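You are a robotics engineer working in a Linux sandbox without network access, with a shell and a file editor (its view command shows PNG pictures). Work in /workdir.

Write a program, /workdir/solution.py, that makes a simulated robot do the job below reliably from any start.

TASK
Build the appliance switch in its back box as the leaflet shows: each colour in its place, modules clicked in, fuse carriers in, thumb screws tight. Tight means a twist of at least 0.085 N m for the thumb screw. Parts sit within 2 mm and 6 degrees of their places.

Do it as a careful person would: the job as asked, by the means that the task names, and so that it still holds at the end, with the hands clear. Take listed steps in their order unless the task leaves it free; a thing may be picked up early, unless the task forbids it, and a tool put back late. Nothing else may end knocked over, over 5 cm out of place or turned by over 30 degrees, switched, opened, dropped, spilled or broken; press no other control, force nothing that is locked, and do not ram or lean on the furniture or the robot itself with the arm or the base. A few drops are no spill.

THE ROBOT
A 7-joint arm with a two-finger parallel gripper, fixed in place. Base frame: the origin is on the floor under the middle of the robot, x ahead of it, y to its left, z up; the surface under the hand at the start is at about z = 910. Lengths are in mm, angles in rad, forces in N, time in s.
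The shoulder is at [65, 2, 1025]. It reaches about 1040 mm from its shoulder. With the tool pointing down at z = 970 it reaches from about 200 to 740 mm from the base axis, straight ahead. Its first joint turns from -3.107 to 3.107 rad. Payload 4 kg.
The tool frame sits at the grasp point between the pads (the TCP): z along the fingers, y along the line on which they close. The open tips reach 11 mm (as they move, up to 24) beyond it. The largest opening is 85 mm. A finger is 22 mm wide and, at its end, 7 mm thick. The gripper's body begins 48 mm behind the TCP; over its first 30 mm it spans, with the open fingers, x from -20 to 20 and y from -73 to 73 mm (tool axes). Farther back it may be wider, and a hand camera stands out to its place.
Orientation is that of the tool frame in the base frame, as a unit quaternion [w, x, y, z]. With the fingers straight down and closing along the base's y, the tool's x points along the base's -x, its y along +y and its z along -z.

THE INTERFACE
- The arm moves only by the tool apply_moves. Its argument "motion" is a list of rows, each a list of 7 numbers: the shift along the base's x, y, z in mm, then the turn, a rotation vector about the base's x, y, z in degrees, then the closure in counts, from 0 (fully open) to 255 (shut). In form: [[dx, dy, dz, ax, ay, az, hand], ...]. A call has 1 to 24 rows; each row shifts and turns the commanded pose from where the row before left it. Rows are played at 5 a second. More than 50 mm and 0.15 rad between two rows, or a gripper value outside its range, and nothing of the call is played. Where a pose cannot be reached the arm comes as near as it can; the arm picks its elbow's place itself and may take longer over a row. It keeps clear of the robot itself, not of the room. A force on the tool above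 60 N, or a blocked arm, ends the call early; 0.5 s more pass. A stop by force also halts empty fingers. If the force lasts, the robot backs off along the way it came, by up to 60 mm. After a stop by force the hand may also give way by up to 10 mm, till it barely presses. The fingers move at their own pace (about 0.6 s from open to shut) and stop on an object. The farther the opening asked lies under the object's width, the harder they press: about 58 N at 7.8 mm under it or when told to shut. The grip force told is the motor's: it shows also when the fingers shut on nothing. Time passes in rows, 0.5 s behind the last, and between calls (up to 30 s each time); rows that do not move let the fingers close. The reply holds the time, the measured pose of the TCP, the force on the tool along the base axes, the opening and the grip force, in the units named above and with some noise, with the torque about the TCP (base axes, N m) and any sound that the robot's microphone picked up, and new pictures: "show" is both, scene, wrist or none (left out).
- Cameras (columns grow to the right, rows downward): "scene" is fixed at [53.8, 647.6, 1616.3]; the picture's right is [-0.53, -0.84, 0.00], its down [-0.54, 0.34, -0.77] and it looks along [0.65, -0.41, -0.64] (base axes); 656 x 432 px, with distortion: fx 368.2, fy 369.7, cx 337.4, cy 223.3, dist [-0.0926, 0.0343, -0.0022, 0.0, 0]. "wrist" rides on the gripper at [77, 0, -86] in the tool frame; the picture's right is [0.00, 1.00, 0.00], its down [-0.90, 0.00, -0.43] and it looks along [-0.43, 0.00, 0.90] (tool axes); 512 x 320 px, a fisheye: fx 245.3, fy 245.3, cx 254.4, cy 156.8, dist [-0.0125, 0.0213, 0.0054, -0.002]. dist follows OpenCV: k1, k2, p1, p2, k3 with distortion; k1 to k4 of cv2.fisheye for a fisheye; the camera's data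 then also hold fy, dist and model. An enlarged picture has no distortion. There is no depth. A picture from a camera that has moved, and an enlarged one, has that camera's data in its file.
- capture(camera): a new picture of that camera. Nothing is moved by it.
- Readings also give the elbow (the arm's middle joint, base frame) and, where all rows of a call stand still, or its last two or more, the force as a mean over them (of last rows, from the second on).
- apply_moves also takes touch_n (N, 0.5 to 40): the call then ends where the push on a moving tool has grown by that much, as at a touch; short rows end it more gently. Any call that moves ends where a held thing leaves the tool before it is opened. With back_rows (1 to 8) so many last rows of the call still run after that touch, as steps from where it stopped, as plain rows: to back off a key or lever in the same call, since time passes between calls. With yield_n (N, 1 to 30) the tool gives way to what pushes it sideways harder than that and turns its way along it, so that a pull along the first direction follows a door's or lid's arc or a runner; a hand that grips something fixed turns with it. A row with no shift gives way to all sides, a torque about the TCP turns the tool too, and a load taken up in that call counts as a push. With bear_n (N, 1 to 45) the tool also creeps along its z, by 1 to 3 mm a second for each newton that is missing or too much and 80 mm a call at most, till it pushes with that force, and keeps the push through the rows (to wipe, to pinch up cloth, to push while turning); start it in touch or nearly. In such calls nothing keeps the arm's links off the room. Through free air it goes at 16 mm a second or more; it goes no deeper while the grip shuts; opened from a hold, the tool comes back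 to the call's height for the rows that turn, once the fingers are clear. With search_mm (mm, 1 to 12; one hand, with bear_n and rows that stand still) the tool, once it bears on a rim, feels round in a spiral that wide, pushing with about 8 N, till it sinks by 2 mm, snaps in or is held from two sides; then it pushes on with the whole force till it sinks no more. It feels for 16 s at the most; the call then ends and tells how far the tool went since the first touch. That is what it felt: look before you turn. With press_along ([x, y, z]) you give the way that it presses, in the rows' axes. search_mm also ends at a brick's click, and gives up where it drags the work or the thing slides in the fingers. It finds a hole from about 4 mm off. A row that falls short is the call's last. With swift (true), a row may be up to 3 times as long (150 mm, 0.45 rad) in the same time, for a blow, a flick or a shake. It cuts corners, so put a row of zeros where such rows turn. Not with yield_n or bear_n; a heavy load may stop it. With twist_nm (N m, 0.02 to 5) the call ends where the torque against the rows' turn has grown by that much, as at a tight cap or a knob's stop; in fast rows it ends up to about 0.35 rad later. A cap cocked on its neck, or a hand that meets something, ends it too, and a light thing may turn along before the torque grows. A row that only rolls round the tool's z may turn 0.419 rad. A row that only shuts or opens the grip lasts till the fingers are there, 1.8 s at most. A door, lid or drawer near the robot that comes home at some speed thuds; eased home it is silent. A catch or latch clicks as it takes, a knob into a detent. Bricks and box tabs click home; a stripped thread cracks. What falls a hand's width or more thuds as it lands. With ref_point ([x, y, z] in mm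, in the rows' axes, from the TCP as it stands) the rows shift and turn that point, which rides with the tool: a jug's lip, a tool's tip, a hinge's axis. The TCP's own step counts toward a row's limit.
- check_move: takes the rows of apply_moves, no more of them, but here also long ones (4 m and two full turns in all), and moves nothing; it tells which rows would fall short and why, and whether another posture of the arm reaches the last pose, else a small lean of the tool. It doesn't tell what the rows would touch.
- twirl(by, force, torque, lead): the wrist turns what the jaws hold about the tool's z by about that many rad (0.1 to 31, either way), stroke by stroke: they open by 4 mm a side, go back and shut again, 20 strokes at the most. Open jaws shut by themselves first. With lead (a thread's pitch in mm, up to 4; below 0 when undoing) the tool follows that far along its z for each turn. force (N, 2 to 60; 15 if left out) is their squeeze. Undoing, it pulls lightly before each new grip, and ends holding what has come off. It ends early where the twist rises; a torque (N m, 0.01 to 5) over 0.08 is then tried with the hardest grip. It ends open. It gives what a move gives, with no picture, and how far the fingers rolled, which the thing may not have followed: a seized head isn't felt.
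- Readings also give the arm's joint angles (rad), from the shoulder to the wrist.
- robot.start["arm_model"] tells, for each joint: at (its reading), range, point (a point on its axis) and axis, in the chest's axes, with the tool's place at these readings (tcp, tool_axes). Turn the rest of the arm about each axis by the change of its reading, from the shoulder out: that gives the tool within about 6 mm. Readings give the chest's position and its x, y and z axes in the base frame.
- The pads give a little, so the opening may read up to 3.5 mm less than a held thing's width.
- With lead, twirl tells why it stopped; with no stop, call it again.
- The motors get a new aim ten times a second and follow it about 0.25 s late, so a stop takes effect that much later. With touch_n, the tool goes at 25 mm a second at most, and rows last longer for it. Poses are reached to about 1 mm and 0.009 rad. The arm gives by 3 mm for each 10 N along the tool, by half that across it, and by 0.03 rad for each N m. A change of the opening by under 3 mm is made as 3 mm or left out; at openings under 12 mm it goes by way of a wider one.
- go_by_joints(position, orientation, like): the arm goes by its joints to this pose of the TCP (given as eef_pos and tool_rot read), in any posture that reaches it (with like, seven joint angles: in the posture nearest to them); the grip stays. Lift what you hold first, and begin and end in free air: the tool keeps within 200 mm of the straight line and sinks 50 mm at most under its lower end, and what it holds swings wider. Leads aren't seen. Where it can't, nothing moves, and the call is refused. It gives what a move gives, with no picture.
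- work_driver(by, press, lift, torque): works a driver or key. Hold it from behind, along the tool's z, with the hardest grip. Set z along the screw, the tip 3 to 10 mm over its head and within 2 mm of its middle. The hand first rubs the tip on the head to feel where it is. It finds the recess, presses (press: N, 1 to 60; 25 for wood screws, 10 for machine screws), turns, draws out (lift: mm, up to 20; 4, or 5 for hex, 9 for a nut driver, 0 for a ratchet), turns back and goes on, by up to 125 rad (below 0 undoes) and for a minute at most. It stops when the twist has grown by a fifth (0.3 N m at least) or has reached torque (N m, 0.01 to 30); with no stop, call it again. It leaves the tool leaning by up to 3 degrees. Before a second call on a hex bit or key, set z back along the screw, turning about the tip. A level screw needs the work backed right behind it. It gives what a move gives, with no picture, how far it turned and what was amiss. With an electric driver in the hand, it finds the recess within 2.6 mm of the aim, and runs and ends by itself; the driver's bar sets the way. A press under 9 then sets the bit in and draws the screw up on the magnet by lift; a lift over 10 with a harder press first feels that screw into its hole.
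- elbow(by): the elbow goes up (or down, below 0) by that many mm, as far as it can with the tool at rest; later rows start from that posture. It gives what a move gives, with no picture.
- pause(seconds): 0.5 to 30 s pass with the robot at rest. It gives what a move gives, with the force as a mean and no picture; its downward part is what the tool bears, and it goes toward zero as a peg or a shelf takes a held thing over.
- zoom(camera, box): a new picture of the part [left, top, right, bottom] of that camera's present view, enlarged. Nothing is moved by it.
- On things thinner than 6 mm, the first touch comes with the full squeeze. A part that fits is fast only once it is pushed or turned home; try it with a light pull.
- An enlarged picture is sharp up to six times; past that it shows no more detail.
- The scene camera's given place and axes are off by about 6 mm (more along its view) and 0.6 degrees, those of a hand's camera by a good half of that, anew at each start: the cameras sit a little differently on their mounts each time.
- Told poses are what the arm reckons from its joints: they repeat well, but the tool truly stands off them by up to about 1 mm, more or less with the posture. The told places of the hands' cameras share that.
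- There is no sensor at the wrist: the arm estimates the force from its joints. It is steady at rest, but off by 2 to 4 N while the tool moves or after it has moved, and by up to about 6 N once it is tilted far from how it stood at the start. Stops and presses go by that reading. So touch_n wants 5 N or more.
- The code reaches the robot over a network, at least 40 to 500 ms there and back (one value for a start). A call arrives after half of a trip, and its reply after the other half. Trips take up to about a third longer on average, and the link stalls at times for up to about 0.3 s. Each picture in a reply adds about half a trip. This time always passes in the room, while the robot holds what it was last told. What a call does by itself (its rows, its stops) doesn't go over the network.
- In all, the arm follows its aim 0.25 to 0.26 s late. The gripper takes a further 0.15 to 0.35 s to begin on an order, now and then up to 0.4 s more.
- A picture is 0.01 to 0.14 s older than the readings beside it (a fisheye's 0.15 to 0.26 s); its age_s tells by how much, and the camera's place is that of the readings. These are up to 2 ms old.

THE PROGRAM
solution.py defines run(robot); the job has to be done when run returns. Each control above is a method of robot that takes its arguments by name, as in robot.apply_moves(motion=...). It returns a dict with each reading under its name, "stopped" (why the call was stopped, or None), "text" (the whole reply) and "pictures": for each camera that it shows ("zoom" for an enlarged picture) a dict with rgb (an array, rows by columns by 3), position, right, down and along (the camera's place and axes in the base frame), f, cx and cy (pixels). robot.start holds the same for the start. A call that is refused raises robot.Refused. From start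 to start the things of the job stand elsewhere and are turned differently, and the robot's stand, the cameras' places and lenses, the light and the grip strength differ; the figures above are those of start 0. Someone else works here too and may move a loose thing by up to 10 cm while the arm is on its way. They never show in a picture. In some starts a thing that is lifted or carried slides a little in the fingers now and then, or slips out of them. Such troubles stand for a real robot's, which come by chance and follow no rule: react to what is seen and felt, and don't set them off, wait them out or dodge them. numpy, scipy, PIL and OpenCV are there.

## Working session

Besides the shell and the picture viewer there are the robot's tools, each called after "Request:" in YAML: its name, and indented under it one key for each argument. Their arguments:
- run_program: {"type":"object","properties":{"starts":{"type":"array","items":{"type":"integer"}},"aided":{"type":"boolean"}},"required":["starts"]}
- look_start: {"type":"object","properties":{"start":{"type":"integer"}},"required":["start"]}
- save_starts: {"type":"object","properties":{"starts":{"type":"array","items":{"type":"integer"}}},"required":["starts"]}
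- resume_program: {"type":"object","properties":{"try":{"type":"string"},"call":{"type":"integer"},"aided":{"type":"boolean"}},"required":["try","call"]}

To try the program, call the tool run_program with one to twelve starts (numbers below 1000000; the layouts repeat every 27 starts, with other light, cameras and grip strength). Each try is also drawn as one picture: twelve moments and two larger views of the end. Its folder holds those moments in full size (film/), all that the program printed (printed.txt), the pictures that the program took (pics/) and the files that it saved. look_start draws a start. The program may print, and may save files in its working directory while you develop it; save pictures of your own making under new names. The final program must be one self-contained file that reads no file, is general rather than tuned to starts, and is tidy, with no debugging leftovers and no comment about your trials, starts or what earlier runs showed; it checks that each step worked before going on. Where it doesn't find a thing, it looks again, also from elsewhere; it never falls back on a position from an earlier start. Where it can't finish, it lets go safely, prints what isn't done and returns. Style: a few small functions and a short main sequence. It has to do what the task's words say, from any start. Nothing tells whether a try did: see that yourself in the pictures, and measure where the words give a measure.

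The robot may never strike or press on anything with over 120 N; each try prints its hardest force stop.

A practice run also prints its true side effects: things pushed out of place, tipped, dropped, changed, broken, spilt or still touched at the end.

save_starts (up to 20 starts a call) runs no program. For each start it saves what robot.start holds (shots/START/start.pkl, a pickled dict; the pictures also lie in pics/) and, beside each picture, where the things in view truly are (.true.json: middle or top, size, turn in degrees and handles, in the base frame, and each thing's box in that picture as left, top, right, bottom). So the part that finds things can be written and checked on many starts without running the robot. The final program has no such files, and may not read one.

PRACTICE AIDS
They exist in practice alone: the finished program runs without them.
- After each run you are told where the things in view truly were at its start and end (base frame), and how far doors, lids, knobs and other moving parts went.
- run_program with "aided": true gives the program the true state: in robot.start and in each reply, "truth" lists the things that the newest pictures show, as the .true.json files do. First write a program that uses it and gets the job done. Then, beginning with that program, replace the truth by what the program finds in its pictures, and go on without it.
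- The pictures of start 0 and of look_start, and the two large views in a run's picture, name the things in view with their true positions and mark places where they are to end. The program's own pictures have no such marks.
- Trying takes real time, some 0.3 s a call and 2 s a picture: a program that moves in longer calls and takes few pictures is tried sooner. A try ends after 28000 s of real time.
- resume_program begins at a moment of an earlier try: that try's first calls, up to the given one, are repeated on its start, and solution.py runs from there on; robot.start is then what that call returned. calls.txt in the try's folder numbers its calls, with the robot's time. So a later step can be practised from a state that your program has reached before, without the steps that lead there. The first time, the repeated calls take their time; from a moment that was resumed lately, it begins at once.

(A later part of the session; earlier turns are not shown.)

```bash
cd /workdir; for s in 54 55 56 57 58 59 60 61 62 63 64 65; do echo "== $s"; grep -E "TROUBLE|INJECT|DONE|nudge|fallen|rummaged" runs/022_start$s/log.txt | sed 's/the move was stopped: the held thing left the tool/drop/; s/TROUBLE //; s/ up \[.*| / /' | grep -v "\] drop" | awk '{ if ($3=="DONE") {d=$4; next}; print "("d") "$0}' | cut -c1-110 | awk '!/rummaged/ || c++<0' | head -48; done
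```

```text
== 54
() [54 119s] the thumb screw slipped out of the fingers 
(10) [385 813s] INJECT 11 thumb screw [-81.91  -5.04  97.84]
(10) [394 836s]   fallen thumb screw [-33.7  36.4  79.1] thumb  err [0.2 1.1 1.2]
(11) [446 1138s] INJECT 12 thumb screw [60.28  1.08 86.65]
(12) [548 1520s] INJECT 13 fuse carrier [-14.06  31.12 103.7 ]
(12) [557 1542s]   fallen fuse carrier [-14.   31.7  63.4] fuse c err [-0.5  0.3  0.5]
(13) [573 1589s] INJECT 14 fuse carrier [-50.64  20.91 113.4 ]
(13) [582 1610s]   fallen fuse carrier [-25.5  37.8  75.8] fuse c err [-0.4 -0.1 -0.2]
(14) [633 1724s] INJECT 15 fuse carrier [-14.96 -30.75 112.76]
(14) [642 1749s]   fallen fuse carrier [13.4 -0.3 62.5] fuse c err [-0.4  0.9 -0.4]
(14) [650 1777s] nudge fuse carrier [13.4 -0.3 62.5] fuse c err [-0.4  0.9 -0.4] [-1.  0.  0.] 6.28
(14) [655 1797s] the fuse carrier lay where it could not be gripped 
(14) [662 1810s]   fallen fuse carrier [-4.  -1.4 62.4] fuse c err [-0.6  1.3 -0.5]
(14) [670 1845s] nudge fuse carrier [-4.  -1.4 62.4] fuse c err [-0.6  1.3 -0.5] [ 1. -0. -0.] 5.92
(14) [675 1865s] the fuse carrier lay where it could not be gripped 
(14) [682 1878s]   fallen fuse carrier [23.3 -1.7 62.8] fuse c err [-0.8  1.  -0.1]
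(14) [690 1904s] nudge fuse carrier [23.3 -1.7 62.8] fuse c err [-0.8  1.  -0.1] [-1.  0.  0.] 6.36
(14) [695 1921s] the fuse carrier lay where it could not be gripped 
(14) [702 1934s]   fallen fuse carrier [-2.9 -1.8 63.1] fuse c err [0.1 1.2 0.1]
(14) [710 1962s] nudge fuse carrier [-2.9 -1.8 63.1] fuse c err [0.1 1.2 0.1] [-1.  0.  0.] 6.19
(14) [715 1983s] the fuse carrier lay where it could not be gripped 
(14) [722 1996s]   fallen fuse carrier [-31.7  -1.7  62.8] fuse c err [-0.8  1.  -0.1]
(14) [730 2025s] nudge fuse carrier [-31.7  -1.7  62.8] fuse c err [-0.8  1.  -0.1] [ 1. -0. -0.] 6.43
(14) [735 2042s] the fuse carrier lay where it could not be gripped 
(14) [742 2055s]   fallen fuse carrier [-7.2 -0.7 62.1] fuse c err [-0.9  0.5 -0.8]
(14) [750 2087s] nudge fuse carrier [-7.2 -0.7 62.1] fuse c err [-0.9  0.5 -0.8] [ 1. -0. -0.] 5.74
(14) [755 2106s] the fuse carrier lay where it could not be gripped 
(14) [762 2119s]   fallen fuse carrier [15.  -0.2 62.7] fuse c err [-0.3  1.3 -0.2]
(14) [770 2146s] nudge fuse carrier [15.  -0.2 62.7] fuse c err [-0.3  1.3 -0.2] [-1.  0.  0.] 6.36
(14) [775 2163s] the fuse carrier lay where it could not be gripped 
(14) [782 2176s]   fallen fuse carrier [-12.6   0.1  62.9] fuse c err [-0.1  0.9 -0.1]
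(14) [790 2210s] nudge fuse carrier [-12.6   0.1  62.9] fuse c err [-0.1  0.9 -0.1] [ 1. -0. -0.] 6.62
(14) [795 2228s] the fuse carrier lay where it could not be gripped 
(14) [802 2241s]   fallen fuse carrier [15.7 -0.  62.8] fuse c err [-0.1  0.6 -0.2]
(14) [810 2271s] nudge fuse carrier [15.7 -0.  62.8] fuse c err [-0.1  0.6 -0.2] [-1.  0.  0.] 6.55
(14) [815 2291s] the fuse carrier lay where it could not be gripped 
== 55
(0) [95 193s] the move was stopped: stopped in row 11: the held thing left the tool; the commanded pose is now
(0) [102 202s]   fallen grid frame [ 34.6 -27.9  54.2] grid f err [-0.1  0.4  0.2]
(10) [475 1041s] INJECT 11 thumb screw [-36.8  -47.19  96.61]
(10) [550 1208s] the move was stopped: stopped in row 9: the held thing left the tool; the commanded pose is n
(10) [557 1217s]   fallen thumb screw [-111.7    3.9    6.9] thumb  err [ 0.6 -0.5 -0.1]
(11) [659 1597s] no thumb screw was found 
(11) [704 1685s] no thumb screw was found 
(11) [729 1731s] no thumb screw was found 
(11) [754 1766s] no thumb screw was found 
(11) [791 1844s] no thumb screw was found 
(11) [816 1889s] no thumb screw was found 
(11) [841 1923s] no thumb screw was found 
(11) [878 1999s] no thumb screw was found 
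(11) [903 2045s] no thumb screw was found 
(11) [928 2080s] no thumb screw was found 
== 56
(3) [180 367s] the green switch is not where it was 
(10) [450 916s] INJECT 11 thumb screw [ 78.75  -2.69 110.54]
(11) [567 1327s] no thumb screw was found 
(11) [600 1379s]   fallen thumb screw [226.6   9.6  20.5] thumb  err [   9.2 -287.   -40.2]
(11) [622 1440s] INJECT 12 thumb screw [82.66 62.46 83.99]
(11) [650 1485s] no thumb screw was found 
(11) [675 1518s] no thumb screw was found 
(11) [705 1558s]   fallen thumb screw [81.1 43.8 25. ] thumb  err [  43.6 -141.6  -35.6]
(11) [705 1558s] nudge thumb screw [81.1 43.8 25. ] thumb  err [  43.6 -141.6  -35.6] [-0.  1.  0.] 3.62
(11) [710 1580s] the thumb screw lay where it could not be gripped 
(11) [735 1612s] no thumb screw was found 
(11) [765 1654s] no thumb screw was found 
(11) [795 1696s]   fallen thumb screw [82.6 46.2 20.7] thumb  err [  46.1 -143.1  -39.9]
(11) [795 1696s] nudge thumb screw [82.6 46.2 20.7] thumb  err [  46.1 -143.1  -39.9] [-0.  1.  0.] 5.4
(11) [800 1718s] the thumb screw lay where it could not be gripped 
(11) [807 1731s]   fallen thumb screw [107.4  78.    7.1] thumb  err [  77.8 -168.   -53.5]
(12) [858 2033s] INJECT 13 fuse carrier [-2.26 57.88 92.96]
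(13) [908 2125s] INJECT 14 fuse carrier [ -8.15  33.33 103.03]
(13) [917 2143s]   fallen fuse carrier [12.6  9.7 69.1] fuse c err [-0.4 -0.  -0.5]
(14) [956 2225s] INJECT 15 fuse carrier [-41.55 -44.45  92.21]
(15) [1003 2307s] no fuse carrier was found 
(15) [1032 2341s] no fuse carrier was found 
(15) [1058 2390s] no fuse carrier was found 
(15) [1083 2422s] no fuse carrier was found 
(15) [1117 2481s]   fallen fuse carrier [268.7 -15.1  28.1] fuse c err [ -48.6 -227.   -36.5]
(15) [1119 2503s] the fuse carrier is not where it was 
(15) [1144 2536s] no fuse carrier was found 
(15) [1170 2569s] no fuse carrier was found 
(15) [1200 2606s] no fuse carrier was found 
(15) [1226 2653s] no fuse carrier was found 
(15) [1251 2684s] no fuse carrier was found 
== 57
(0) [88 184s] the move was stopped: stopped in row 6: the held thing left the tool; the commanded pose is now 
(2) [173 384s] the move was stopped: stopped in row 11: the held thing left the tool; the commanded pose is no
(8) [427 975s] the move was stopped: stopped in row 11: the held thing left the tool; the commanded pose is no
(8) [435 989s]   fallen fuse module [-22.6   0.7  79.2] fuse m err [-0.8  0.3 -0. ]
(8) [452 1045s] the move was stopped: stopped in row 6: the held thing left the tool; the commanded pose is no
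(10) [514 1171s] INJECT 11 thumb screw [49.6  67.88 96.32]
(10) [523 1188s]   fallen thumb screw [25.3 92.7 25.7] thumb  err [-0.1  0.6  0.5]
(11) [581 1505s] INJECT 12 thumb screw [73.03 18.04 90.43]
(12) [649 1825s] INJECT 13 fuse carrier [78.51 83.92 90.39]
(12) [658 1843s]   fallen fuse carrier [72.2 77.5 31.7] fuse c err [-1.   0.9  1.4]
(12) [664 1877s] the move was stopped: stopped in row 6: the arm was blocked; the commanded pose is now the me
(13) [691 1927s] INJECT 14 fuse carrier [-35.06   3.45 102.88]
(13) [700 1943s]   fallen fuse carrier [-9.   1.7 67.5] fuse c err [-0.7 -0.   0.3]
(13) [700 1943s] nudge fuse carrier [-9.   1.7 67.5] fuse c err [-0.7 -0.   0.3] [-0.97 -0.25  0.  ] 6.68
(13) [705 1982s] the fuse carrier lay where it could not be gripped 
(13) [712 1993s]   fallen fuse carrier [-10.6   2.1  68.2] fuse c err [-0.3 -0.2  0.9]
(14) [745 2079s] INJECT 15 fuse carrier [-14.08 -30.39  95.51]
(14) [754 2098s]   fallen fuse carrier [-31.4   0.5  64.6] fuse c err [ 0.2 -0.3  0.3]
(14) [754 2098s] nudge fuse carrier [-31.4   0.5  64.6] fuse c err [ 0.2 -0.3  0.3] [ 0.97  0.25 -0.  ] 3.61
(14) [759 2130s] the fuse carrier lay where it could not be gripped 
(14) [766 2143s]   fallen fuse carrier [-30.8   0.6  64.4] fuse c err [-0.2  0.2  0.1]
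(14) [766 2143s] nudge fuse carrier [-30.8   0.6  64.4] fuse c err [-0.2  0.2  0.1] [ 0.97  0.25 -0.  ] 3.49
(14) [771 2177s] the fuse carrier lay where it could not be gripped 
(14) [778 2190s]   fallen fuse carrier [-29.    0.6  64.4] fuse c err [-0.4 -0.   0.1]
(14) [778 2190s] nudge fuse carrier [-29.    0.6  64.4] fuse c err [-0.4 -0.   0.1] [ 0.97  0.25 -0.  ] 3.09
(14) [783 2226s] the fuse carrier lay where it could not be gripped 
(14) [790 2238s]   fallen fuse carrier [-24.4   2.1  64.7] fuse c err [-0.6  0.6  0.4]
(14) [790 2238s] nudge fuse carrier [-24.4   2.1  64.7] fuse c err [-0.6  0.6  0.4] [ 0.96 -0.26 -0.  ] 3.03
(14) [795 2275s] the fuse carrier lay where it could not be gripped 
(14) [802 2288s]   fallen fuse carrier [-20.8   1.6  64.6] fuse c err [-0.5  0.3  0.4]
(14) [802 2288s] nudge fuse carrier [-20.8   1.6  64.6] fuse c err [-0.5  0.3  0.4] [ 0.96 -0.26 -0.  ] 3.1
(14) [807 2325s] the fuse carrier lay where it could not be gripped 
(14) [814 2338s]   fallen fuse carrier [-4.4 -0.6 64.3] fuse c err [-0.6  0.2  0. ]
(14) [814 2338s] nudge fuse carrier [-4.4 -0.6 64.3] fuse c err [-0.6  0.2  0. ] [-0.96  0.26  0.  ] 2.99
(14) [819 2376s] the fuse carrier lay where it could not be gripped 
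(14) [826 2389s]   fallen fuse carrier [-15.7   1.7  64.4] fuse c err [-0.1  0.7  0.2]
(14) [826 2389s] nudge fuse carrier [-15.7   1.7  64.4] fuse c err [-0.1  0.7  0.2] [ 0.97  0.25 -0.  ] 3.5
(14) [831 2426s] the fuse carrier lay where it could not be gripped 
(14) [838 2440s]   fallen fuse carrier [-7.6  2.  64.2] fuse c err [-0.4  0.7 -0.1]
(14) [838 2440s] nudge fuse carrier [-7.6  2.  64.2] fuse c err [-0.4  0.7 -0.1] [-0.97 -0.25  0.  ] 3.48
(14) [843 2481s] the fuse carrier lay where it could not be gripped 
(14) [850 2494s]   fallen fuse carrier [-27.1  -0.1  65.1] fuse c err [-0.3  0.1  0.8]
(14) [850 2494s] nudge fuse carrier [-27.1  -0.1  65.1] fuse c err [-0.3  0.1  0.8] [ 0.96 -0.26 -0.  ] 3.74
(14) [855 2529s] the fuse carrier lay where it could not be gripped 
== 58
(10) [376 862s] INJECT 11 thumb screw [-16.19  16.2   96.83]
(11) [488 1316s] no thumb screw was found 
(11) [525 1395s] no thumb screw was found 
(11) [551 1446s] no thumb screw was found 
(11) [577 1491s] no thumb screw was found 
(11) [615 1577s] no thumb screw was found 
(11) [641 1631s] no thumb screw was found 
(11) [667 1674s] no thumb screw was found 
(11) [705 1761s] no thumb screw was found 
(11) [731 1814s] no thumb screw was found 
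(11) [757 1859s] no thumb screw was found 
== 59
() [61 125s] INJECT 0 grid frame [39.68 37.   71.76]
() [144 409s] the grid frame does not go in 
() [155 429s]   fallen grid frame [ 8.7  1.9 50.1] grid f err [-0.1  0.1  0.5]
(0) [177 498s] INJECT 1 grid frame [-44.11 -33.07  72.27]
(0) [186 514s]   fallen grid frame [-44.5 -32.4  53.4] grid f err [-0.4 -0.6 -0.2]
(2) [257 676s] INJECT 3 blue switch [14.03 30.97 89.25]
(2) [267 695s]   fallen blue switch [15.6 27.  63.2] blue s err [-0.  -0.7  0.6]
(4) [334 842s] INJECT 5 yellow switch [-79.47 -34.13  99.59]
(6) [418 1004s] INJECT 7 fuse module [-55.41  20.4  109.35]
(8) [515 1192s] INJECT 9 fuse module [ -0.8  -22.02  98.93]
(8) [524 1209s]   fallen fuse module [-23.1 -23.9  76. ] fuse m err [ 0.1 -0.  -0.6]
== 60
(4) [238 472s] the move was stopped: stopped in row 3: the held thing left the tool; the commanded pose is now
(9) [453 914s] INJECT 10 face plate [-0.05  0.13 90.86]
(9) [462 929s]   fallen face plate [-0.7  0.8 53. ] face p err [0.1 0.8 0.7]
(10) [497 1019s] INJECT 11 thumb screw [-0.43 48.51 96.11]
(11) [613 1420s] INJECT 12 thumb screw [65.71  8.34 97.03]
(11) [708 1605s] the thumb screw slipped out of the fingers 
(11) [716 1622s]   fallen thumb screw [-33.3  32.8  72. ] thumb  err [0.4 0.1 1.7]
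(12) [818 2020s] INJECT 13 fuse carrier [-42.18  24.59 101.78]
(12) [827 2034s]   fallen fuse carrier [-42.9  -0.5  68.6] fuse c err [-0.7  1.   0.3]
(12) [851 2093s] nudge fuse carrier [-42.9  -0.5  68.6] fuse c err [-0.7  1.   0.3] [1.   0.01 0.  ] 7.0
(12) [856 2109s] the fuse carrier lay where it could not be gripped 
(12) [863 2120s]   fallen fuse carrier [-18.5   0.8  62.3] fuse c err [-0.7  0.6  0. ]
(13) [933 2268s] INJECT 14 fuse carrier [ 42.28  31.36 102.91]
(13) [942 2287s]   fallen fuse carrier [41.6 31.3 62.4] fuse c err [0.3 0.2 0.1]
(14) [971 2352s] INJECT 15 fuse carrier [-13.68 -31.02  95.5 ]
(14) [980 2368s]   fallen fuse carrier [-13.5 -22.4  90.3] fuse c err [ 8.1 -0.2 24.1]
(14) [995 2409s] nudge fuse carrier [-12.4 -22.2  90.4] fuse c err [ 8.3 -1.3 24.1] [-0.01  1.   -0.  ] 7.79
(14) [1000 2419s] the fuse carrier lay where it could not be gripped 
(14) [1060 2578s] the fuse carrier does not go in 
(14) [1071 2599s]   fallen fuse carrier [-14.6 -30.4  68.3] fuse c err [1.2 0.9 2.1]
(15) [1121 2720s] INJECT 16 fuse carrier [-79.33 -25.28 102.76]
== 61
() [62 128s] INJECT 0 grid frame [81.43 52.16 69.88]
() [72 151s]   fallen grid frame [116.   78.   17.4] grid f err [-0.6  0.3  0.2]
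(0) [103 249s] INJECT 1 grid frame [63.75 27.98 68.57]
(0) [113 271s]   fallen grid frame [64.  27.9 53.8] grid f err [-0.4 -0.6  0.6]
(2) [174 428s] INJECT 3 blue switch [16.6  10.05 97.72]
(2) [183 447s]   fallen blue switch [-15.7 -24.5  62.4] blue s err [-0.6 -0.6  0.2]
(4) [272 642s] INJECT 5 yellow switch [ 13.99 -30.33  89.26]
(4) [282 670s]   fallen yellow switch [ 14.3 -27.1  58.7] yellow err [-0.3 -0.6 -0.4]
(4) [297 718s] the move was stopped: stopped in row 12: the held thing left the tool; the commanded pose is no
(6) [415 970s] INJECT 7 fuse module [41.97 31.2  87.5 ]
(6) [426 1000s]   fallen fuse module [41.7 29.7 60.8] fuse m err [-0.6 -0.2  0.7]
(6) [440 1052s] the fuse module is not home 
(6) [512 1252s] the fuse module does not go in 
(6) [584 1449s] the fuse module does not go in 
(6) [637 1601s] the fuse module could not be gripped 
(6) [722 1833s] the fuse module does not go in 
(6) [739 1898s]   fallen thumb screw [24.7 31.6 75.6] thumb  err [-220.5  174.8   69.5]
(6) [763 1961s] nudge fuse module [160.7 118.9  18.3] fuse m err [-0.8 -0.6  1.2] [-1. -0.  0.] 7.97
(6) [768 1975s] the fuse module lay where it could not be gripped 
(6) [814 2125s] the thumb screw is not where it was 
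(6) [851 2235s] the move was stopped: stopped in row 5: the held thing left the tool; the commanded pose is no
(6) [858 2252s]   fallen fuse module [34.5 36.5 68.6] fuse m err [ 4.3  7.  23.5]
(6) [890 2350s] the fuse module is not where it was 
== 62
(7) [363 755s] the fuse module is not home 
(7) [370 763s]   fallen fuse module [-13.6 -30.4  46.3] fuse m err [ 0.5 -0.5  0.4]
(7) [375 794s] the fuse module is not home 
(7) [382 803s]   fallen fuse module [-13.1 -37.5  35.9] fuse m err [ -6.6  -1.  -10. ]
(7) [382 803s] nudge fuse module [-13.1 -37.5  35.9] fuse m err [ -6.6  -1.  -10. ] [ 0.  1. -0.] -2.4
(7) [387 839s] the fuse module lay where it could not be gripped 
(7) [394 847s]   fallen fuse module [-13.6 -30.1  46.4] fuse m err [ 0.8 -0.5  0.5]
(7) [399 885s] the fuse module is not home 
(7) [406 893s]   fallen fuse module [-13.8 -30.1  46.9] fuse m err [ 0.8 -0.3  0.9]
(7) [411 923s] the fuse module is not home 
(7) [418 931s]   fallen fuse module [-13.5 -30.4  46.3] fuse m err [ 0.5 -0.6  0.3]
(9) [464 1039s] INJECT 10 face plate [40.65 -4.85 88.09]
(9) [473 1053s]   fallen face plate [102.1  -4.8  39.7] face p err [0.1 0.8 0.7]
(10) [509 1161s] INJECT 11 thumb screw [48.22 83.21 93.92]
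(10) [519 1187s]   fallen thumb screw [-8.4 88.1 24.5] thumb  err [-0.   0.3 -0.4]
(10) [519 1187s] nudge thumb screw [-8.4 88.1 24.5] thumb  err [-0.   0.3 -0.4] [ 0.  1. -0.] 7.38
(10) [524 1210s] the thumb screw lay where it could not be gripped 
(11) [580 1503s] INJECT 12 thumb screw [ 9.   72.72 94.3 ]
(11) [589 1520s]   fallen thumb screw [29.4 51.9 65.1] thumb  err [ 51.8 -89.5   5.2]
(12) [669 1864s] INJECT 13 fuse carrier [-13.56  31.29  95.5 ]
(12) [678 1881s]   fallen fuse carrier [-13.6  32.4  63.9] fuse c err [ 0.3 -0.5 -0. ]
(13) [696 1928s] INJECT 14 fuse carrier [71.48 48.07 86.03]
(13) [705 1942s]   fallen fuse carrier [71.8 48.  70. ] fuse c err [-0.1  0.1  0. ]
(14) [727 2002s] INJECT 15 fuse carrier [-13.76 -30.67 112.94]
(14) [736 2018s]   fallen fuse carrier [-18.4 -31.2  68.5] fuse c err [-0.3  0.3 -0.4]
(15) [773 2099s] INJECT 16 fuse carrier [-16.23 -38.03 102.7 ]
(15) [808 2161s]   fallen fuse carrier [-34.6 -67.6  63.4] fuse c err [ 0.3  0.5 -0.5]
(15) [808 2161s] nudge fuse carrier [-34.6 -67.6  63.4] fuse c err [ 0.3  0.5 -0.5] [ 1. -0. -0.] 7.17
(15) [813 2190s] the fuse carrier lay where it could not be gripped 
(15) [820 2198s]   fallen fuse carrier [ -5.  -67.6  63.9] fuse c err [ 0.4 -0.1 -0. ]
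(15) [820 2198s] nudge fuse carrier [ -5.  -67.6  63.9] fuse c err [ 0.4 -0.1 -0. ] [ 1. -0. -0.] 7.01
(15) [825 2234s] the fuse carrier lay where it could not be gripped 
(15) [832 2242s]   fallen fuse carrier [ 24.  -67.6  63.5] fuse c err [ 0.3  0.9 -0.4]
(15) [832 2242s] nudge fuse carrier [ 24.  -67.6  63.5] fuse c err [ 0.3  0.9 -0.4] [-1.  0.  0.] 7.15
(15) [837 2275s] the fuse carrier lay where it could not be gripped 
(15) [844 2283s]   fallen fuse carrier [ -5.1 -67.5  63.3] fuse c err [-0.5  0.  -0.6]
(15) [844 2283s] nudge fuse carrier [ -5.1 -67.5  63.3] fuse c err [-0.5  0.  -0.6] [ 1. -0. -0.] 7.01
(15) [849 2315s] the fuse carrier lay where it could not be gripped 
(15) [856 2323s]   fallen fuse carrier [ 22.1 -66.9  64.2] fuse c err [-0.   0.8  0.3]
(15) [856 2323s] nudge fuse carrier [ 22.1 -66.9  64.2] fuse c err [-0.   0.8  0.3] [-1.  0.  0.] 7.14
(15) [861 2358s] the fuse carrier lay where it could not be gripped 
(15) [868 2366s]   fallen fuse carrier [ -5.5 -67.1  63.9] fuse c err [-0.2  0.4 -0.1]
(15) [868 2366s] nudge fuse carrier [ -5.5 -67.1  63.9] fuse c err [-0.2  0.4 -0.1] [ 1. -0. -0.] 7.01
(15) [873 2398s] the fuse carrier lay where it could not be gripped 
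(15) [880 2406s]   fallen fuse carrier [ 23.3 -67.3  63.5] fuse c err [-0.4  0.6 -0.4]
(15) [880 2406s] nudge fuse carrier [ 23.3 -67.3  63.5] fuse c err [-0.4  0.6 -0.4] [-1.  0.  0.] 7.15
(15) [885 2439s] the fuse carrier lay where it could not be gripped 
(15) [892 2447s]   fallen fuse carrier [ -5.6 -66.9  63.9] fuse c err [ 0.   0.6 -0. ]
== 63
() [67 142s] the move was stopped: stopped in row 5: the held thing left the tool; the commanded pose is now t
(10) [415 872s] INJECT 11 thumb screw [-60.    57.79  96.64]
(10) [424 888s]   fallen thumb screw [-112.6   58.7   17.9] thumb  err [-0.5 -0.3  0.9]
(10) [441 942s] the move was stopped: stopped in row 11: the held thing left the tool; the commanded pose is n
(11) [504 1258s] INJECT 12 thumb screw [-67.86 -47.16  96.4 ]
(11) [543 1340s] no thumb screw was found 
(11) [568 1381s] no thumb screw was found 
(11) [593 1417s] no thumb screw was found 
(11) [630 1490s] no thumb screw was found 
(11) [655 1536s] no thumb screw was found 
(11) [680 1571s] no thumb screw was found 
(11) [717 1647s] no thumb screw was found 
(11) [742 1694s] no thumb screw was found 
(11) [767 1730s] no thumb screw was found 
== 64
(10) [400 836s] INJECT 11 thumb screw [ 69.66  44.55 110.77]
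(11) [501 1207s] INJECT 12 thumb screw [69.07 16.99 94.61]
(12) [575 1545s] INJECT 13 fuse carrier [-34.57  32.56  92.97]
(12) [585 1565s]   fallen fuse carrier [-11.4  38.4  70.4] fuse c err [-0.1 -1.1  1.2]
(13) [625 1652s] INJECT 14 fuse carrier [-84.06 -72.98 213.22]
(14) [671 1730s] INJECT 15 fuse carrier [-43.68 -32.99  91.53]
(14) [681 1748s]   fallen fuse carrier [ -7.7 -29.1  69.7] fuse c err [-0.3 -0.4 -0.5]
(15) [726 1859s] INJECT 16 fuse carrier [-46.31 -19.11 113.14]
== 65
() [53 117s] INJECT 0 grid frame [12.87 24.83 72.72]
() [62 131s]   fallen grid frame [15.  25.  42.2] grid f err [-0.2 -0.6 -0.1]
(0) [97 224s] INJECT 1 grid frame [50.65 25.14 70.71]
(0) [106 239s]   fallen grid frame [48.8 25.4 53.2] grid f err [ 0.2 -0.4  0. ]
(2) [175 397s] INJECT 3 blue switch [-66.97   4.14 113.49]
(4) [288 629s] INJECT 5 yellow switch [-64.26 -34.02 101.2 ]
(4) [339 781s] no yellow switch was found 
(4) [368 841s] no yellow switch was found 
(4) [399 892s] no yellow switch was found 
(4) [436 987s] no yellow switch was found 
(4) [463 1050s] no yellow switch was found 
(4) [492 1103s] no yellow switch was found 
(4) [525 1175s]   fallen thumb screw [160.8  40.4   4.5] thumb  err [ 0.1 -0.4  0.3]
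(4) [541 1248s] no yellow switch was found 
(4) [568 1301s] no yellow switch was found 
(4) [597 1349s] no yellow switch was found 
```

```bash
cd /workdir && awk -F'[][ ]' '$2>=345 && $2<=425' runs/022_start62/log.txt | grep -v "\]    \." | grep -v "  seen" | cut -c1-170; awk -F'[][ ]' '$2>=348 && $2<=363' runs/022_start62/log.txt | grep "\]    \." | cut -c1-230
```

```text
[346 722s] take fuse module 32 left 0.78 [ 0.29  0.26  0.68  0.24  0.1  -0.1 ]
[351 734s] in hand [0.19 0.12 0.29] [-0.07  0.06  0.07] 0.8
[351 734s] host [-0.36  0.21  0.05 -0.   -0.   -0.14] 0.78
[353 737s] touch 6.39 [ 0.11 -0.39 -6.39  0.25  0.06  0.26]
[354 739s] bore 5.99
[355 742s] pushed -0.41 [ 0.22 -0.68  0.41  0.74 -0.1   0.34] True
[356 744s] off middle [-0.17  0.27 -0.26]
[360 750s] stands fuse module [ 0.25  1.49  2.25  0.86  0.16 -0.16] 0.68
[362 754s] pressed -4.48
[363 755s] TROUBLE the fuse module is not home 
[366 757s] rummage module 0.65 [-14.75 -21.69  20.26]
[370 763s] rummaged [0.61, 0.61, 0.61] 0.61
[370 763s]   fallen fuse module [-13.6 -30.4  46.3] up [0. 0. 1.] m 0.00 s 0.00 (0.0, 192) | fuse m err [ 0.5 -0.5  0.4]
[372 788s] stands fuse module [ 0.28  1.08  1.99  0.67 -0.15 -0.33] 0.67
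[374 793s] pressed -4.28
[375 794s] TROUBLE the fuse module is not home 
[378 797s] rummage module 0.65 [-14.84 -22.67  20.56]
[382 803s] rummaged [0.54, 0.54, 0.53] 0.54
[382 803s]   fallen fuse module [-13.1 -37.5  35.9] up [-0.1  0.2  1. ] m 0.00 s 0.00 (0.0, 192) | fuse m err [ -6.6  -1.  -10. ]
[382 803s] nudge fuse module [-13.1 -37.5  35.9] up [-0.1  0.2  1. ] m 0.00 s 0.00 (0.0, 192) | fuse m err [ -6.6  -1.  -10. ] [ 0.  1. -0.] -2.4
[387 839s] TROUBLE the fuse module lay where it could not be gripped 
[390 841s] rummage module 0.67 [-14.58 -20.88  20.43]
[394 847s] rummaged [0.59, 0.59, 0.59] 0.59
[394 847s]   fallen fuse module [-13.6 -30.1  46.4] up [0. 0. 1.] m 0.00 s 0.00 (0.0, 192) | fuse m err [ 0.8 -0.5  0.5]
[396 879s] stands fuse module [ 0.17  1.33  2.34  0.9  -0.13 -0.32] 0.67
[398 883s] pressed -4.38
[399 885s] TROUBLE the fuse module is not home 
[402 887s] rummage module 0.67 [-14.58 -20.81  19.78]
[406 893s] rummaged [0.6, 0.6, 0.6] 0.6
[406 893s]   fallen fuse module [-13.8 -30.1  46.9] up [-0. -0.  1.] m 0.00 s 0.00 (0.0, 192) | fuse m err [ 0.8 -0.3  0.9]
[408 918s] stands fuse module [ 0.67  1.45  2.21  0.72 -0.04 -0.27] 0.68
[410 922s] pressed -4.28
[411 923s] TROUBLE the fuse module is not home 
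[414 926s] rummage module 0.65 [-14.86 -22.44  20.27]
[418 931s] rummaged [0.61, 0.61, 0.61] 0.61
[418 931s]   fallen fuse module [-13.5 -30.4  46.3] up [-0. -0.  1.] m 0.00 s 0.00 (0.0, 192) | fuse m err [ 0.5 -0.6  0.3]
[420 956s] stands fuse module [ 0.14  1.43  1.65  0.57 -0.11 -0.4 ] 0.66
[420 956s] DONE 8
[420 956s] plan fuse module [(0, 46, 1.3), (37, 46, 1.2), (37, 40, 1.5), (19, 40, 1.5), (19, 1, 1.2), (1, 1, 2.3)] 450
[424 964s] take fuse module 42 left 0.81 [ 0.69  0.    0.43  0.28  0.   -0.24]
[348 725s]    . ('apply_moves', {}, 5) [618.8, 260.1, 1004.5] F [-1.0, 0.8, -1.3] op 32.0 q3 -0.44 
[349 731s]    . ('apply_moves', {}, 24) [565.6, 79.7, 1039.8] F [0.5, 0.6, -0.4] op 32.0 q3 0.18 
[350 734s]    . ('apply_moves', {}, 12) [546.4, 14.0, 1027.9] F [0.1, 0.5, -0.4] op 32.0 q3 0.43 
[352 735s]    . ('apply_moves', {}, 1) [546.1, 14.7, 1019.8] F [1.0, -0.1, 0.9] op 32.0 q3 0.43 
[353 737s]    . ('apply_moves', {'touch_n': 6}, 2) [546.7, 14.0, 992.6] F [1.2, 1.2, -0.8] op 32.0 q3 0.43 
[354 739s]    . ('apply_moves', {'bear_n': 12, 'press_along': [0, 0, -1]}, 5) [546.8, 13.9, 992.2] F [-0.9, 1.1, 11.7] op 32.0 q3 0.43 
[355 742s]    . ('apply_moves', {'bear_n': 40, 'press_along': [0, 0, -1]}, 12) [547.0, 13.9, 985.8] F [-6.3, 1.9, 40.7] op 32.0 q3 0.43 heard: snap
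[356 744s]    . ('apply_moves', {'bear_n': 2, 'press_along': [0, 0, -1]}, 5) [547.0, 13.9, 985.9] F [2.7, 1.1, 1.9] op 32.0 q3 0.43 
[357 745s]    . ('apply_moves', {}, 1) [545.7, 14.4, 984.5] F [-0.1, 1.2, 1.0] op 37.1 q3 0.42 
[358 746s]    . ('apply_moves', {}, 4) [545.6, 14.4, 1044.8] F [-0.1, 0.3, 0.3] op 37.1 q3 0.43 
[359 750s]    . ('apply_moves', {}, 14) [573.3, -1.5, 1121.1] F [1.6, 2.5, 0.4] op 85.0 q3 0.14 
[361 752s]    . ('apply_moves', {}, 5) [547.0, 13.8, 1031.8] F [1.5, 2.2, -0.7] op 0.0 q3 0.13 
[362 754s]    . ('apply_moves', {'touch_n': 6}, 2) [547.4, 13.8, 993.1] F [-0.3, 0.8, -0.3] op 0.0 q3 0.12 
[363 755s]    . ('apply_moves', {}, 3) [547.1, 13.8, 1053.6] F [0.5, 0.6, 0.2] op 0.0 q3 0.13 
```

```bash
cd /workdir && awk -F'[][ ]' '$2>=415 && $2<=530' runs/022_start61/log.txt | grep -v "\]    \." | grep -v "  seen" | cut -c1-170; echo; awk -F'[][ ]' '$2>=61 && $2<=160' runs/022_start59/log.txt | grep -v "\]    \." | grep -v "  seen [^g]" | cut -c1-170
```

```text
[415 970s] INJECT 7 fuse module [41.97 31.2  87.5 ]
[417 977s] TROUBLE the move was stopped: the held thing left the tool 
[421 988s] rummage module 0.9 [55.88 26.52 49.33]
[426 1000s] rummaged [0.65, 0.65, 0.65] 0.65
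[426 1000s]   fallen fuse module [41.7 29.7 60.8] up [-0.  -0.2  1. ] m 0.00 s 0.00 (0.0, 192) | fuse m err [-0.6 -0.2  0.7]
[436 1043s] stands fuse module [-0.28 -2.65 15.02  6.46 -1.71 -1.09] 0.6
[439 1050s] pressed -6.26
[440 1052s] TROUBLE the fuse module is not home 
[443 1055s] rummage module 0.61 [56.34 47.33 37.46]
[447 1066s] rummaged [0.44, 0.43, 0.43] 0.44
[449 1092s]   gone thumb screw [  23.5 -118.3    7. ] up [0. 1. 0.] m 0.40 s 0.42  | thumb  err [-370.5  176.6    0.9]
[470 1138s] plan fuse module [(0, 42, 3.9), (94, 42, 1.6), (94, 1, 1.3), (1, 1, 2.3)] 137
[474 1146s] take fuse module 42 left 0.48 [ 0.41 -0.1   0.22 -0.19  0.09  0.03]
[479 1161s] put down fuse module -1.39 [340.   180.    22.     0.     0.   -29.79]
[481 1164s] plan fuse module [(0, 1, 1.3), (1, 1, 2.3)] 4
[486 1174s] take fuse module 32 left 0.21 [-0.17 -0.12  0.03  0.06  0.04  0.01]
[490 1180s] in hand [-0.12 -0.04  0.24] [0.03 0.38 0.02] 0.78
[490 1180s] host [ 0.31  1.08 -0.05  0.    0.    0.08] 0.66
[492 1182s] touch 35.63 [ -0.83   0.26 -35.63  -0.05   0.14   0.05]
[493 1183s] bore 35.63
[494 1200s] searched 35.63 [ -0.93   0.56 -35.62   0.11   0.14   0.21]
[498 1204s] in hand [-0.13  0.01 -0.01] [ 0.01 -0.39  0.06] 0.82
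[498 1204s] host [-0.14  0.83  0.13 -0.    0.01  0.  ] 0.66
[500 1206s] touch 35.56 [ -0.36  -0.46 -35.56  -0.2   -0.08  -0.05]
[501 1208s] bore 35.56
[502 1224s] searched 35.76 [ -0.56   0.14 -35.76   0.29  -0.08  -0.13]
[506 1229s] in hand [ 0.02  0.   -0.05] [-0.01  0.04  0.05] 0.82
[506 1229s] host [0.93 1.01 0.11 0.   0.03 0.08] 0.68
[508 1231s] touch 35.63 [ -0.68   0.2  -35.63  -0.05  -0.02  -0.16]
[509 1232s] bore 35.63
[510 1249s] searched 35.63 [ -0.18   0.6  -35.63   0.03  -0.1    0.16]
[512 1252s] TROUBLE the fuse module does not go in 
[515 1260s] put down fuse module -0.36 [160.   120.    22.     0.    -0.    90.21]
[519 1266s] rummage module 0.61 [56.26 46.96 36.88]
[524 1278s] rummaged [0.42, 0.42, 0.41] 0.42
[526 1299s] rummage thumb screw 0.87 [56.2  16.78 30.61]
[530 1310s] rummaged [0.43, 0.42, 0.42] 0.44

[61 125s] INJECT 0 grid frame [39.68 37.   71.76]
[63 130s] TROUBLE the move was stopped: the held thing left the tool 
[66 134s] rummage grid frame 0.85 [30.25 50.01 19.98]
[70 139s] rummaged [0.37, 0.37, 0.37] 0.37
[74 172s]   seen green switch [-291.3  150.    12.5] up [ 1.  -0.   0.1] m 0.59 s 0.56 (0.59, 192) | green  err [ 1.   0.1 -0.1]
[76 177s]   seen green switch [-290.3  149.    12.6] up [ 1.  -0.   0.1] m 0.62 s 0.49 (0.8, 180) | green  err [-0.  -0.9  0. ]
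[78 181s]   seen green switch [-291.3  149.8   12.9] up [ 1.  -0.   0.1] m 0.66 s 0.65 (0.95, 192) | green  err [0.8 0.1 0.3]
[80 186s]   seen green switch [-290.8  149.5   13. ] up [ 1.  -0.   0.1] m 0.61 s 0.58 (0.63, 192) | green  err [ 0.5 -0.3  0.4]
[84 194s]   seen grid frame [222.5 223.6   4.1] up [0. 0. 1.] m 0.62 s 0.90  | grid f err [-0.4 -0.6  0.5]
[86 197s]   seen grid frame [222.3 223.9   3.8] up [ 0. -0.  1.] m 0.62 s 0.81  | grid f err [-0.1 -0.5  0.2]
[88 200s]   seen grid frame [222.4 223.9   4. ] up [ 0. -0.  1.] m 0.63 s 0.82  | grid f err [-0.1 -0.5  0.4]
[90 204s]   seen grid frame [221.7 223.8   4. ] up [-0. -0.  1.] m 0.63 s 0.83  | grid f err [-0.2  0.1  0.4]
[92 206s] rummage grid frame 0.37 [ 77.16 -71.92  17.24]
[96 214s] rummaged [0.16, 0.16, 0.16] 0.17
[96 214s] rummage grid frame 0.36 [-70.47  99.07  -2.06]
[100 249s] rummaged [] 0
[100 249s] rummage grid frame 0.35 [155.47  46.93  -2.71]
[104 275s] rummaged [0.15, 0.15, 0.15] 0.15
[104 275s] plan grid frame [(0, 101, 1.6), (8, 101, 1.4), (8, 2, 1.2), (1, 2, 1.4)] 20
[106 298s]   seen grid frame [222.1 224.1   3.8] up [ 0. -0.  1.] m 0.62 s 0.77  | grid f err [ 0.1 -0.2  0.2]
[108 304s] take grid frame 52.6 left 0.39 [-0.   -0.38 -0.09  0.13  0.05 -0.22]
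[112 314s] put down grid frame -0.62 [-220.  -40.    0.    0.    0.  150.]
[114 317s] plan grid frame [(0, 2, 1.2), (1, 2, 1.4)] 8
[116 321s]   seen grid frame [-219.1  -39.9    3.6] up [ 0. -0.  1.] m 0.60 s 0.96  | grid f err [ 0.1 -0.1 -0. ]
[118 326s] take grid frame 61 left 0.86 [-0.74 -0.44  0.05 -0.13 -0.11  0.15]
[122 335s] in hand [-0.93 -0.03  0.09] [ 0.2   0.16 -0.15] 0.87
[122 335s] host [-0.1   0.01 -0.05  0.   -0.02  0.13] 0.7
[124 338s] touch 16.91 [  0.57  -0.13 -16.92  -0.24   0.28   0.22]
[125 339s] bore 15.01
[126 356s] searched 14.21 [  0.48  -0.94 -14.22  -0.58   0.39   0.67]
[130 360s] in hand [-0.09  0.08 -0.31] [-0.6   0.25  0.19] 0.83
[130 360s] host [-0.09  0.08  0.25 -0.06 -0.03  0.05] 0.66
[132 363s] touch 16.02 [  0.02   1.59 -16.03  -0.03   0.02  -0.14]
[133 364s] bore 14.52
[134 381s] searched 14.52 [ -0.56   1.4  -14.53  -0.61   0.24  -0.71]
[138 385s] in hand [ 0.02 -0.02 -0.12] [-0.28  0.35  0.02] 0.88
[138 385s] host [ 0.21  0.23  0.07  0.02 -0.03  0.17] 0.67
[140 388s] touch 17.32 [  0.53   0.4  -17.33  -0.19   0.07   0.34]
[141 389s] bore 16.42
[142 406s] searched 14.32 [ -1.03  -0.07 -14.31  -0.79   0.38  -3.78]
[144 409s] TROUBLE the grid frame does not go in 
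[147 416s] put down grid frame -0.42 [-220.  -40.    0.    0.    0.  120.]
[151 424s] rummage grid frame 0.83 [16.64 42.09 20.31]
[155 429s] rummaged [0.83, 0.83, 0.83] 0.83
[155 429s]   fallen grid frame [ 8.7  1.9 50.1] up [ 0.1 -0.   1. ] m 0.00 s 0.00  | grid f err [-0.1  0.1  0.5]
[155 429s] plan grid frame [(0, 4, 1.4), (1, 4, 1.4)] 8
[157 462s]   seen grid frame [ 8.8  1.6 49.9] up [ 0.1 -0.   1. ] m 0.31 s 0.85  | grid f err [-0.4  0.1  0.3]
[159 468s] take grid frame 61 left 1.02 [-0.23 -0.46  0.88 -0.08 -0.09 -0.06]
```

```bash
cd /workdir && cat shw.py | head -30; python3 shw.py 022_59:66r,68r,70r 022_58:384r 022_65:296r 022_56:630r 2>&1 | tail -3; grep -v "\]    \." runs/022_start58/log.txt | awk -F'[][ ]' '$2>=376 && $2<=490' | grep -E "rummag|new|thumb|DONE" | cut -c1-150 | head -50
```

```text
"""shw.py run:n[:after] ... -> v/a.png with overlays"""
from dev import *
args=[a for a in sys.argv[1:] if ':' in a]; opt=[int(a) for a in sys.argv[1:] if ':' not in a]+[4,380][len(sys.argv)-1-len(args):]
ims=[]
for a in args:
    R,ns=a.split(':'); R=R.replace('_','_start')
    for n in ns.split(','):
        raw=n.endswith('r'); n=int(n.rstrip('r')); c,v=restore(R,n)
        im=bgr(v) if raw else overlay(c,v,1); f=f'/tmp/{a.split(":")[0]}_{n}{"r"*raw}.png'; cv2.imwrite(f,im); ims.append(f)
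sheet(ims,'v/a.png',*opt[:2])
    S=states(run); d=S[n]; fs=sorted(glob.glob(f'/workdir/runs/{run}/pics/*zoom.png'),key=lambda f:int(os.path.basename(f).split('_')[0])); k=sorted(S).index(n)
                     ~^^^
KeyError: 384
[376 862s] INJECT 11 thumb screw [-16.19  16.2   96.83]
[381 876s] rummage thumb screw 0.89 [ 3.09  6.54 56.99]
[385 886s] rummaged [0.41, 0.41, 0.4] 0.43
[401 922s]   seen thumb screw [275.9 123.7   7. ] up [-0.  1. -0.] m 0.63 s 0.63  | thumb  err [0.7 0.1 0.3]
[403 925s]   seen thumb screw [275.4 122.8   6.9] up [-0.  1. -0.] m 0.62 s 0.50  | thumb  err [-0.2  0.5  0.2]
[405 929s]   seen thumb screw [275.7 121.9   6.9] up [-0.  1. -0.] m 0.49 s 0.63  | thumb  err [-1.   0.3  0.2]
[407 931s]   seen thumb screw [274.7 120.3   6.8] up [-0.  1. -0.] m 0.54 s 0.72  | thumb  err [-2.6  1.3  0.1]
[407 931s] rummage thumb screw 0.9 [-128.94  -10.58   -2.75]
[411 938s] rummaged [] 0
[411 938s] rummage thumb screw 0.74 [177.05  63.31  -2.31]
[415 957s] rummaged [] 0
[415 957s] rummage thumb screw 0.64 [309.36   2.91  21.47]
[419 974s] rummaged [] 0
[419 974s] plan thumb screw [(0, 35, 4.1), (62, 35, 3.2), (62, 0, 1.5), (7, 0, 2.6)] 211
[421 988s]   seen thumb screw [276.1 123.1   6.8] up [-0.  1. -0.] m 0.38 s 0.62  | thumb  err [ 0.1 -0.1  0.1]
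[423 993s] take thumb screw 3.5 left 0.77 [ 0.75  0.16  0.   -0.09  0.04 -0.03]
[428 1006s] put down thumb screw -0.61 [215.16 168.74   7.07  80.92 -46.75 -46.75]
[430 1009s] plan thumb screw [(0, 0, 1.5), (7, 0, 2.6)] 15
[433 1017s]   seen thumb screw [198.9 162.    7.1] up [ 0.  1. -0.] m 0.48 s 0.71  | thumb  err [-0.   0.1  0.4]
[435 1022s] take thumb screw 14 left 0.57 [-0.35  0.05 -0.44  0.01 -0.05 -0.09]
[488 1316s] DONE 11
[488 1316s] TROUBLE no thumb screw was found 
```

```bash
cd /workdir && grep -v "\]    \." runs/022_start65/log.txt | awk -F'[][ ]' '$2>=288 && $2<=345' | grep -E "rummag|new|yellow|DONE" | cut -c1-150 | head -20; grep -v "\]    \." runs/022_start56/log.txt | awk -F'[][ ]' '$2>=622 && $2<=810' | grep -E "rummag|new|thumb|DONE" | cut -c1-130 | head -34; python3 shw.py 022_59:66r,68r,70r 022_58:381r,383r,385r 3 500
```

```text
[288 629s] INJECT 5 yellow switch [-64.26 -34.02 101.2 ]
[293 639s] rummage module 0.0 [ -7.77 -49.64  47.2 ]
[315 676s] rummage module 0.44 [165.3   36.39  -2.92]
[319 684s] rummaged [0.25, 0.22, 0.2] 0.26
[319 684s] rummage thumb screw 0.59 [-95.55 -46.7   17.18]
[323 705s] rummaged [] 0
[323 705s] rummage module 0.33 [148.41 125.57  -2.73]
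[327 727s] rummaged [0.05] 0.05
[327 727s] rummage thumb screw 0.42 [-155.13   20.66   -2.42]
[331 747s] rummaged [0.32, 0.28, 0.23] 0.34
[331 747s] rummage module 0.32 [-2.15 93.48 -2.89]
[335 763s] rummaged [] 0
[335 763s] rummage thumb screw 0.41 [ -30.92 -121.28   -2.48]
[339 781s] rummaged [] 0
[339 781s] TROUBLE no yellow switch was found 
[342 793s] rummage module 0.01 [-47.07  -1.81  20.07]
[344 795s] rummage thumb screw 0.06 [-27.51  37.45  19.77]
[622 1440s] INJECT 12 thumb screw [82.66 62.46 83.99]
[628 1456s] rummage thumb screw 0.01 [-8.29 20.36 50.64]
[650 1485s] TROUBLE no thumb screw was found 
[653 1490s] rummage thumb screw 0.0 [-8.79 20.1  50.67]
[675 1518s] TROUBLE no thumb screw was found 
[679 1525s] rummage thumb screw 0.04 [-8.65 20.85 51.39]
[701 1551s] rummage thumb screw 0.9 [81.52 29.28 17.95]
[705 1558s] rummaged [0.6, 0.6, 0.59] 0.6
[705 1558s]   fallen thumb screw [81.1 43.8 25. ] up [0.1 1.  0. ] m 0.00 s 0.00  | thumb  err [  43.6 -141.6  -35.6]
[705 1558s] nudge thumb screw [81.1 43.8 25. ] up [-0.  1.  0.] m 0.00 s 0.00  | thumb  err [  43.6 -141.6  -35.6] [-0.  1.  0.] 3
[710 1580s] TROUBLE the thumb screw lay where it could not be gripped 
[713 1584s] rummage thumb screw 0.07 [118.11  27.84  -2.16]
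[735 1612s] TROUBLE no thumb screw was found 
[739 1621s] rummage thumb screw 0.08 [118.18  26.85  -2.63]
[765 1654s] TROUBLE no thumb screw was found 
[769 1662s] rummage thumb screw 0.05 [118.61  26.5   -2.69]
[791 1689s] rummage thumb screw 0.91 [85.82 34.6  17.93]
[795 1696s] rummaged [0.68, 0.65, 0.64] 0.69
[795 1696s]   fallen thumb screw [82.6 46.2 20.7] up [-0.4  0.9  0.2] m 0.00 s 0.00  | thumb  err [  46.1 -143.1  -39.9]
[795 1696s] nudge thumb screw [82.6 46.2 20.7] up [-0.   1.   0.2] m 0.00 s 0.00  | thumb  err [  46.1 -143.1  -39.9] [-0.  1.  0.
[800 1718s] TROUBLE the thumb screw lay where it could not be gripped 
[803 1722s] rummage thumb screw 0.56 [121.32  65.69  -2.22]
[807 1731s] rummaged [0.69, 0.69, 0.68] 0.7
[807 1731s]   fallen thumb screw [107.4  78.    7.1] up [-0.3  0.9 -0. ] m 0.00 s 0.00  | thumb  err [  77.8 -168.   -53.5]
[807 1731s] plan thumb screw [(0, 25, 4.5), (63, 25, 2.7), (63, 2, 1.8), (14, 2, 2.3)] 199
[810 1756s]   seen thumb screw [106.8  78.    7.1] up [-0.  1. -0.] m 0.55 s 0.70  | thumb  err [  77.8 -167.3  -53.6]
```

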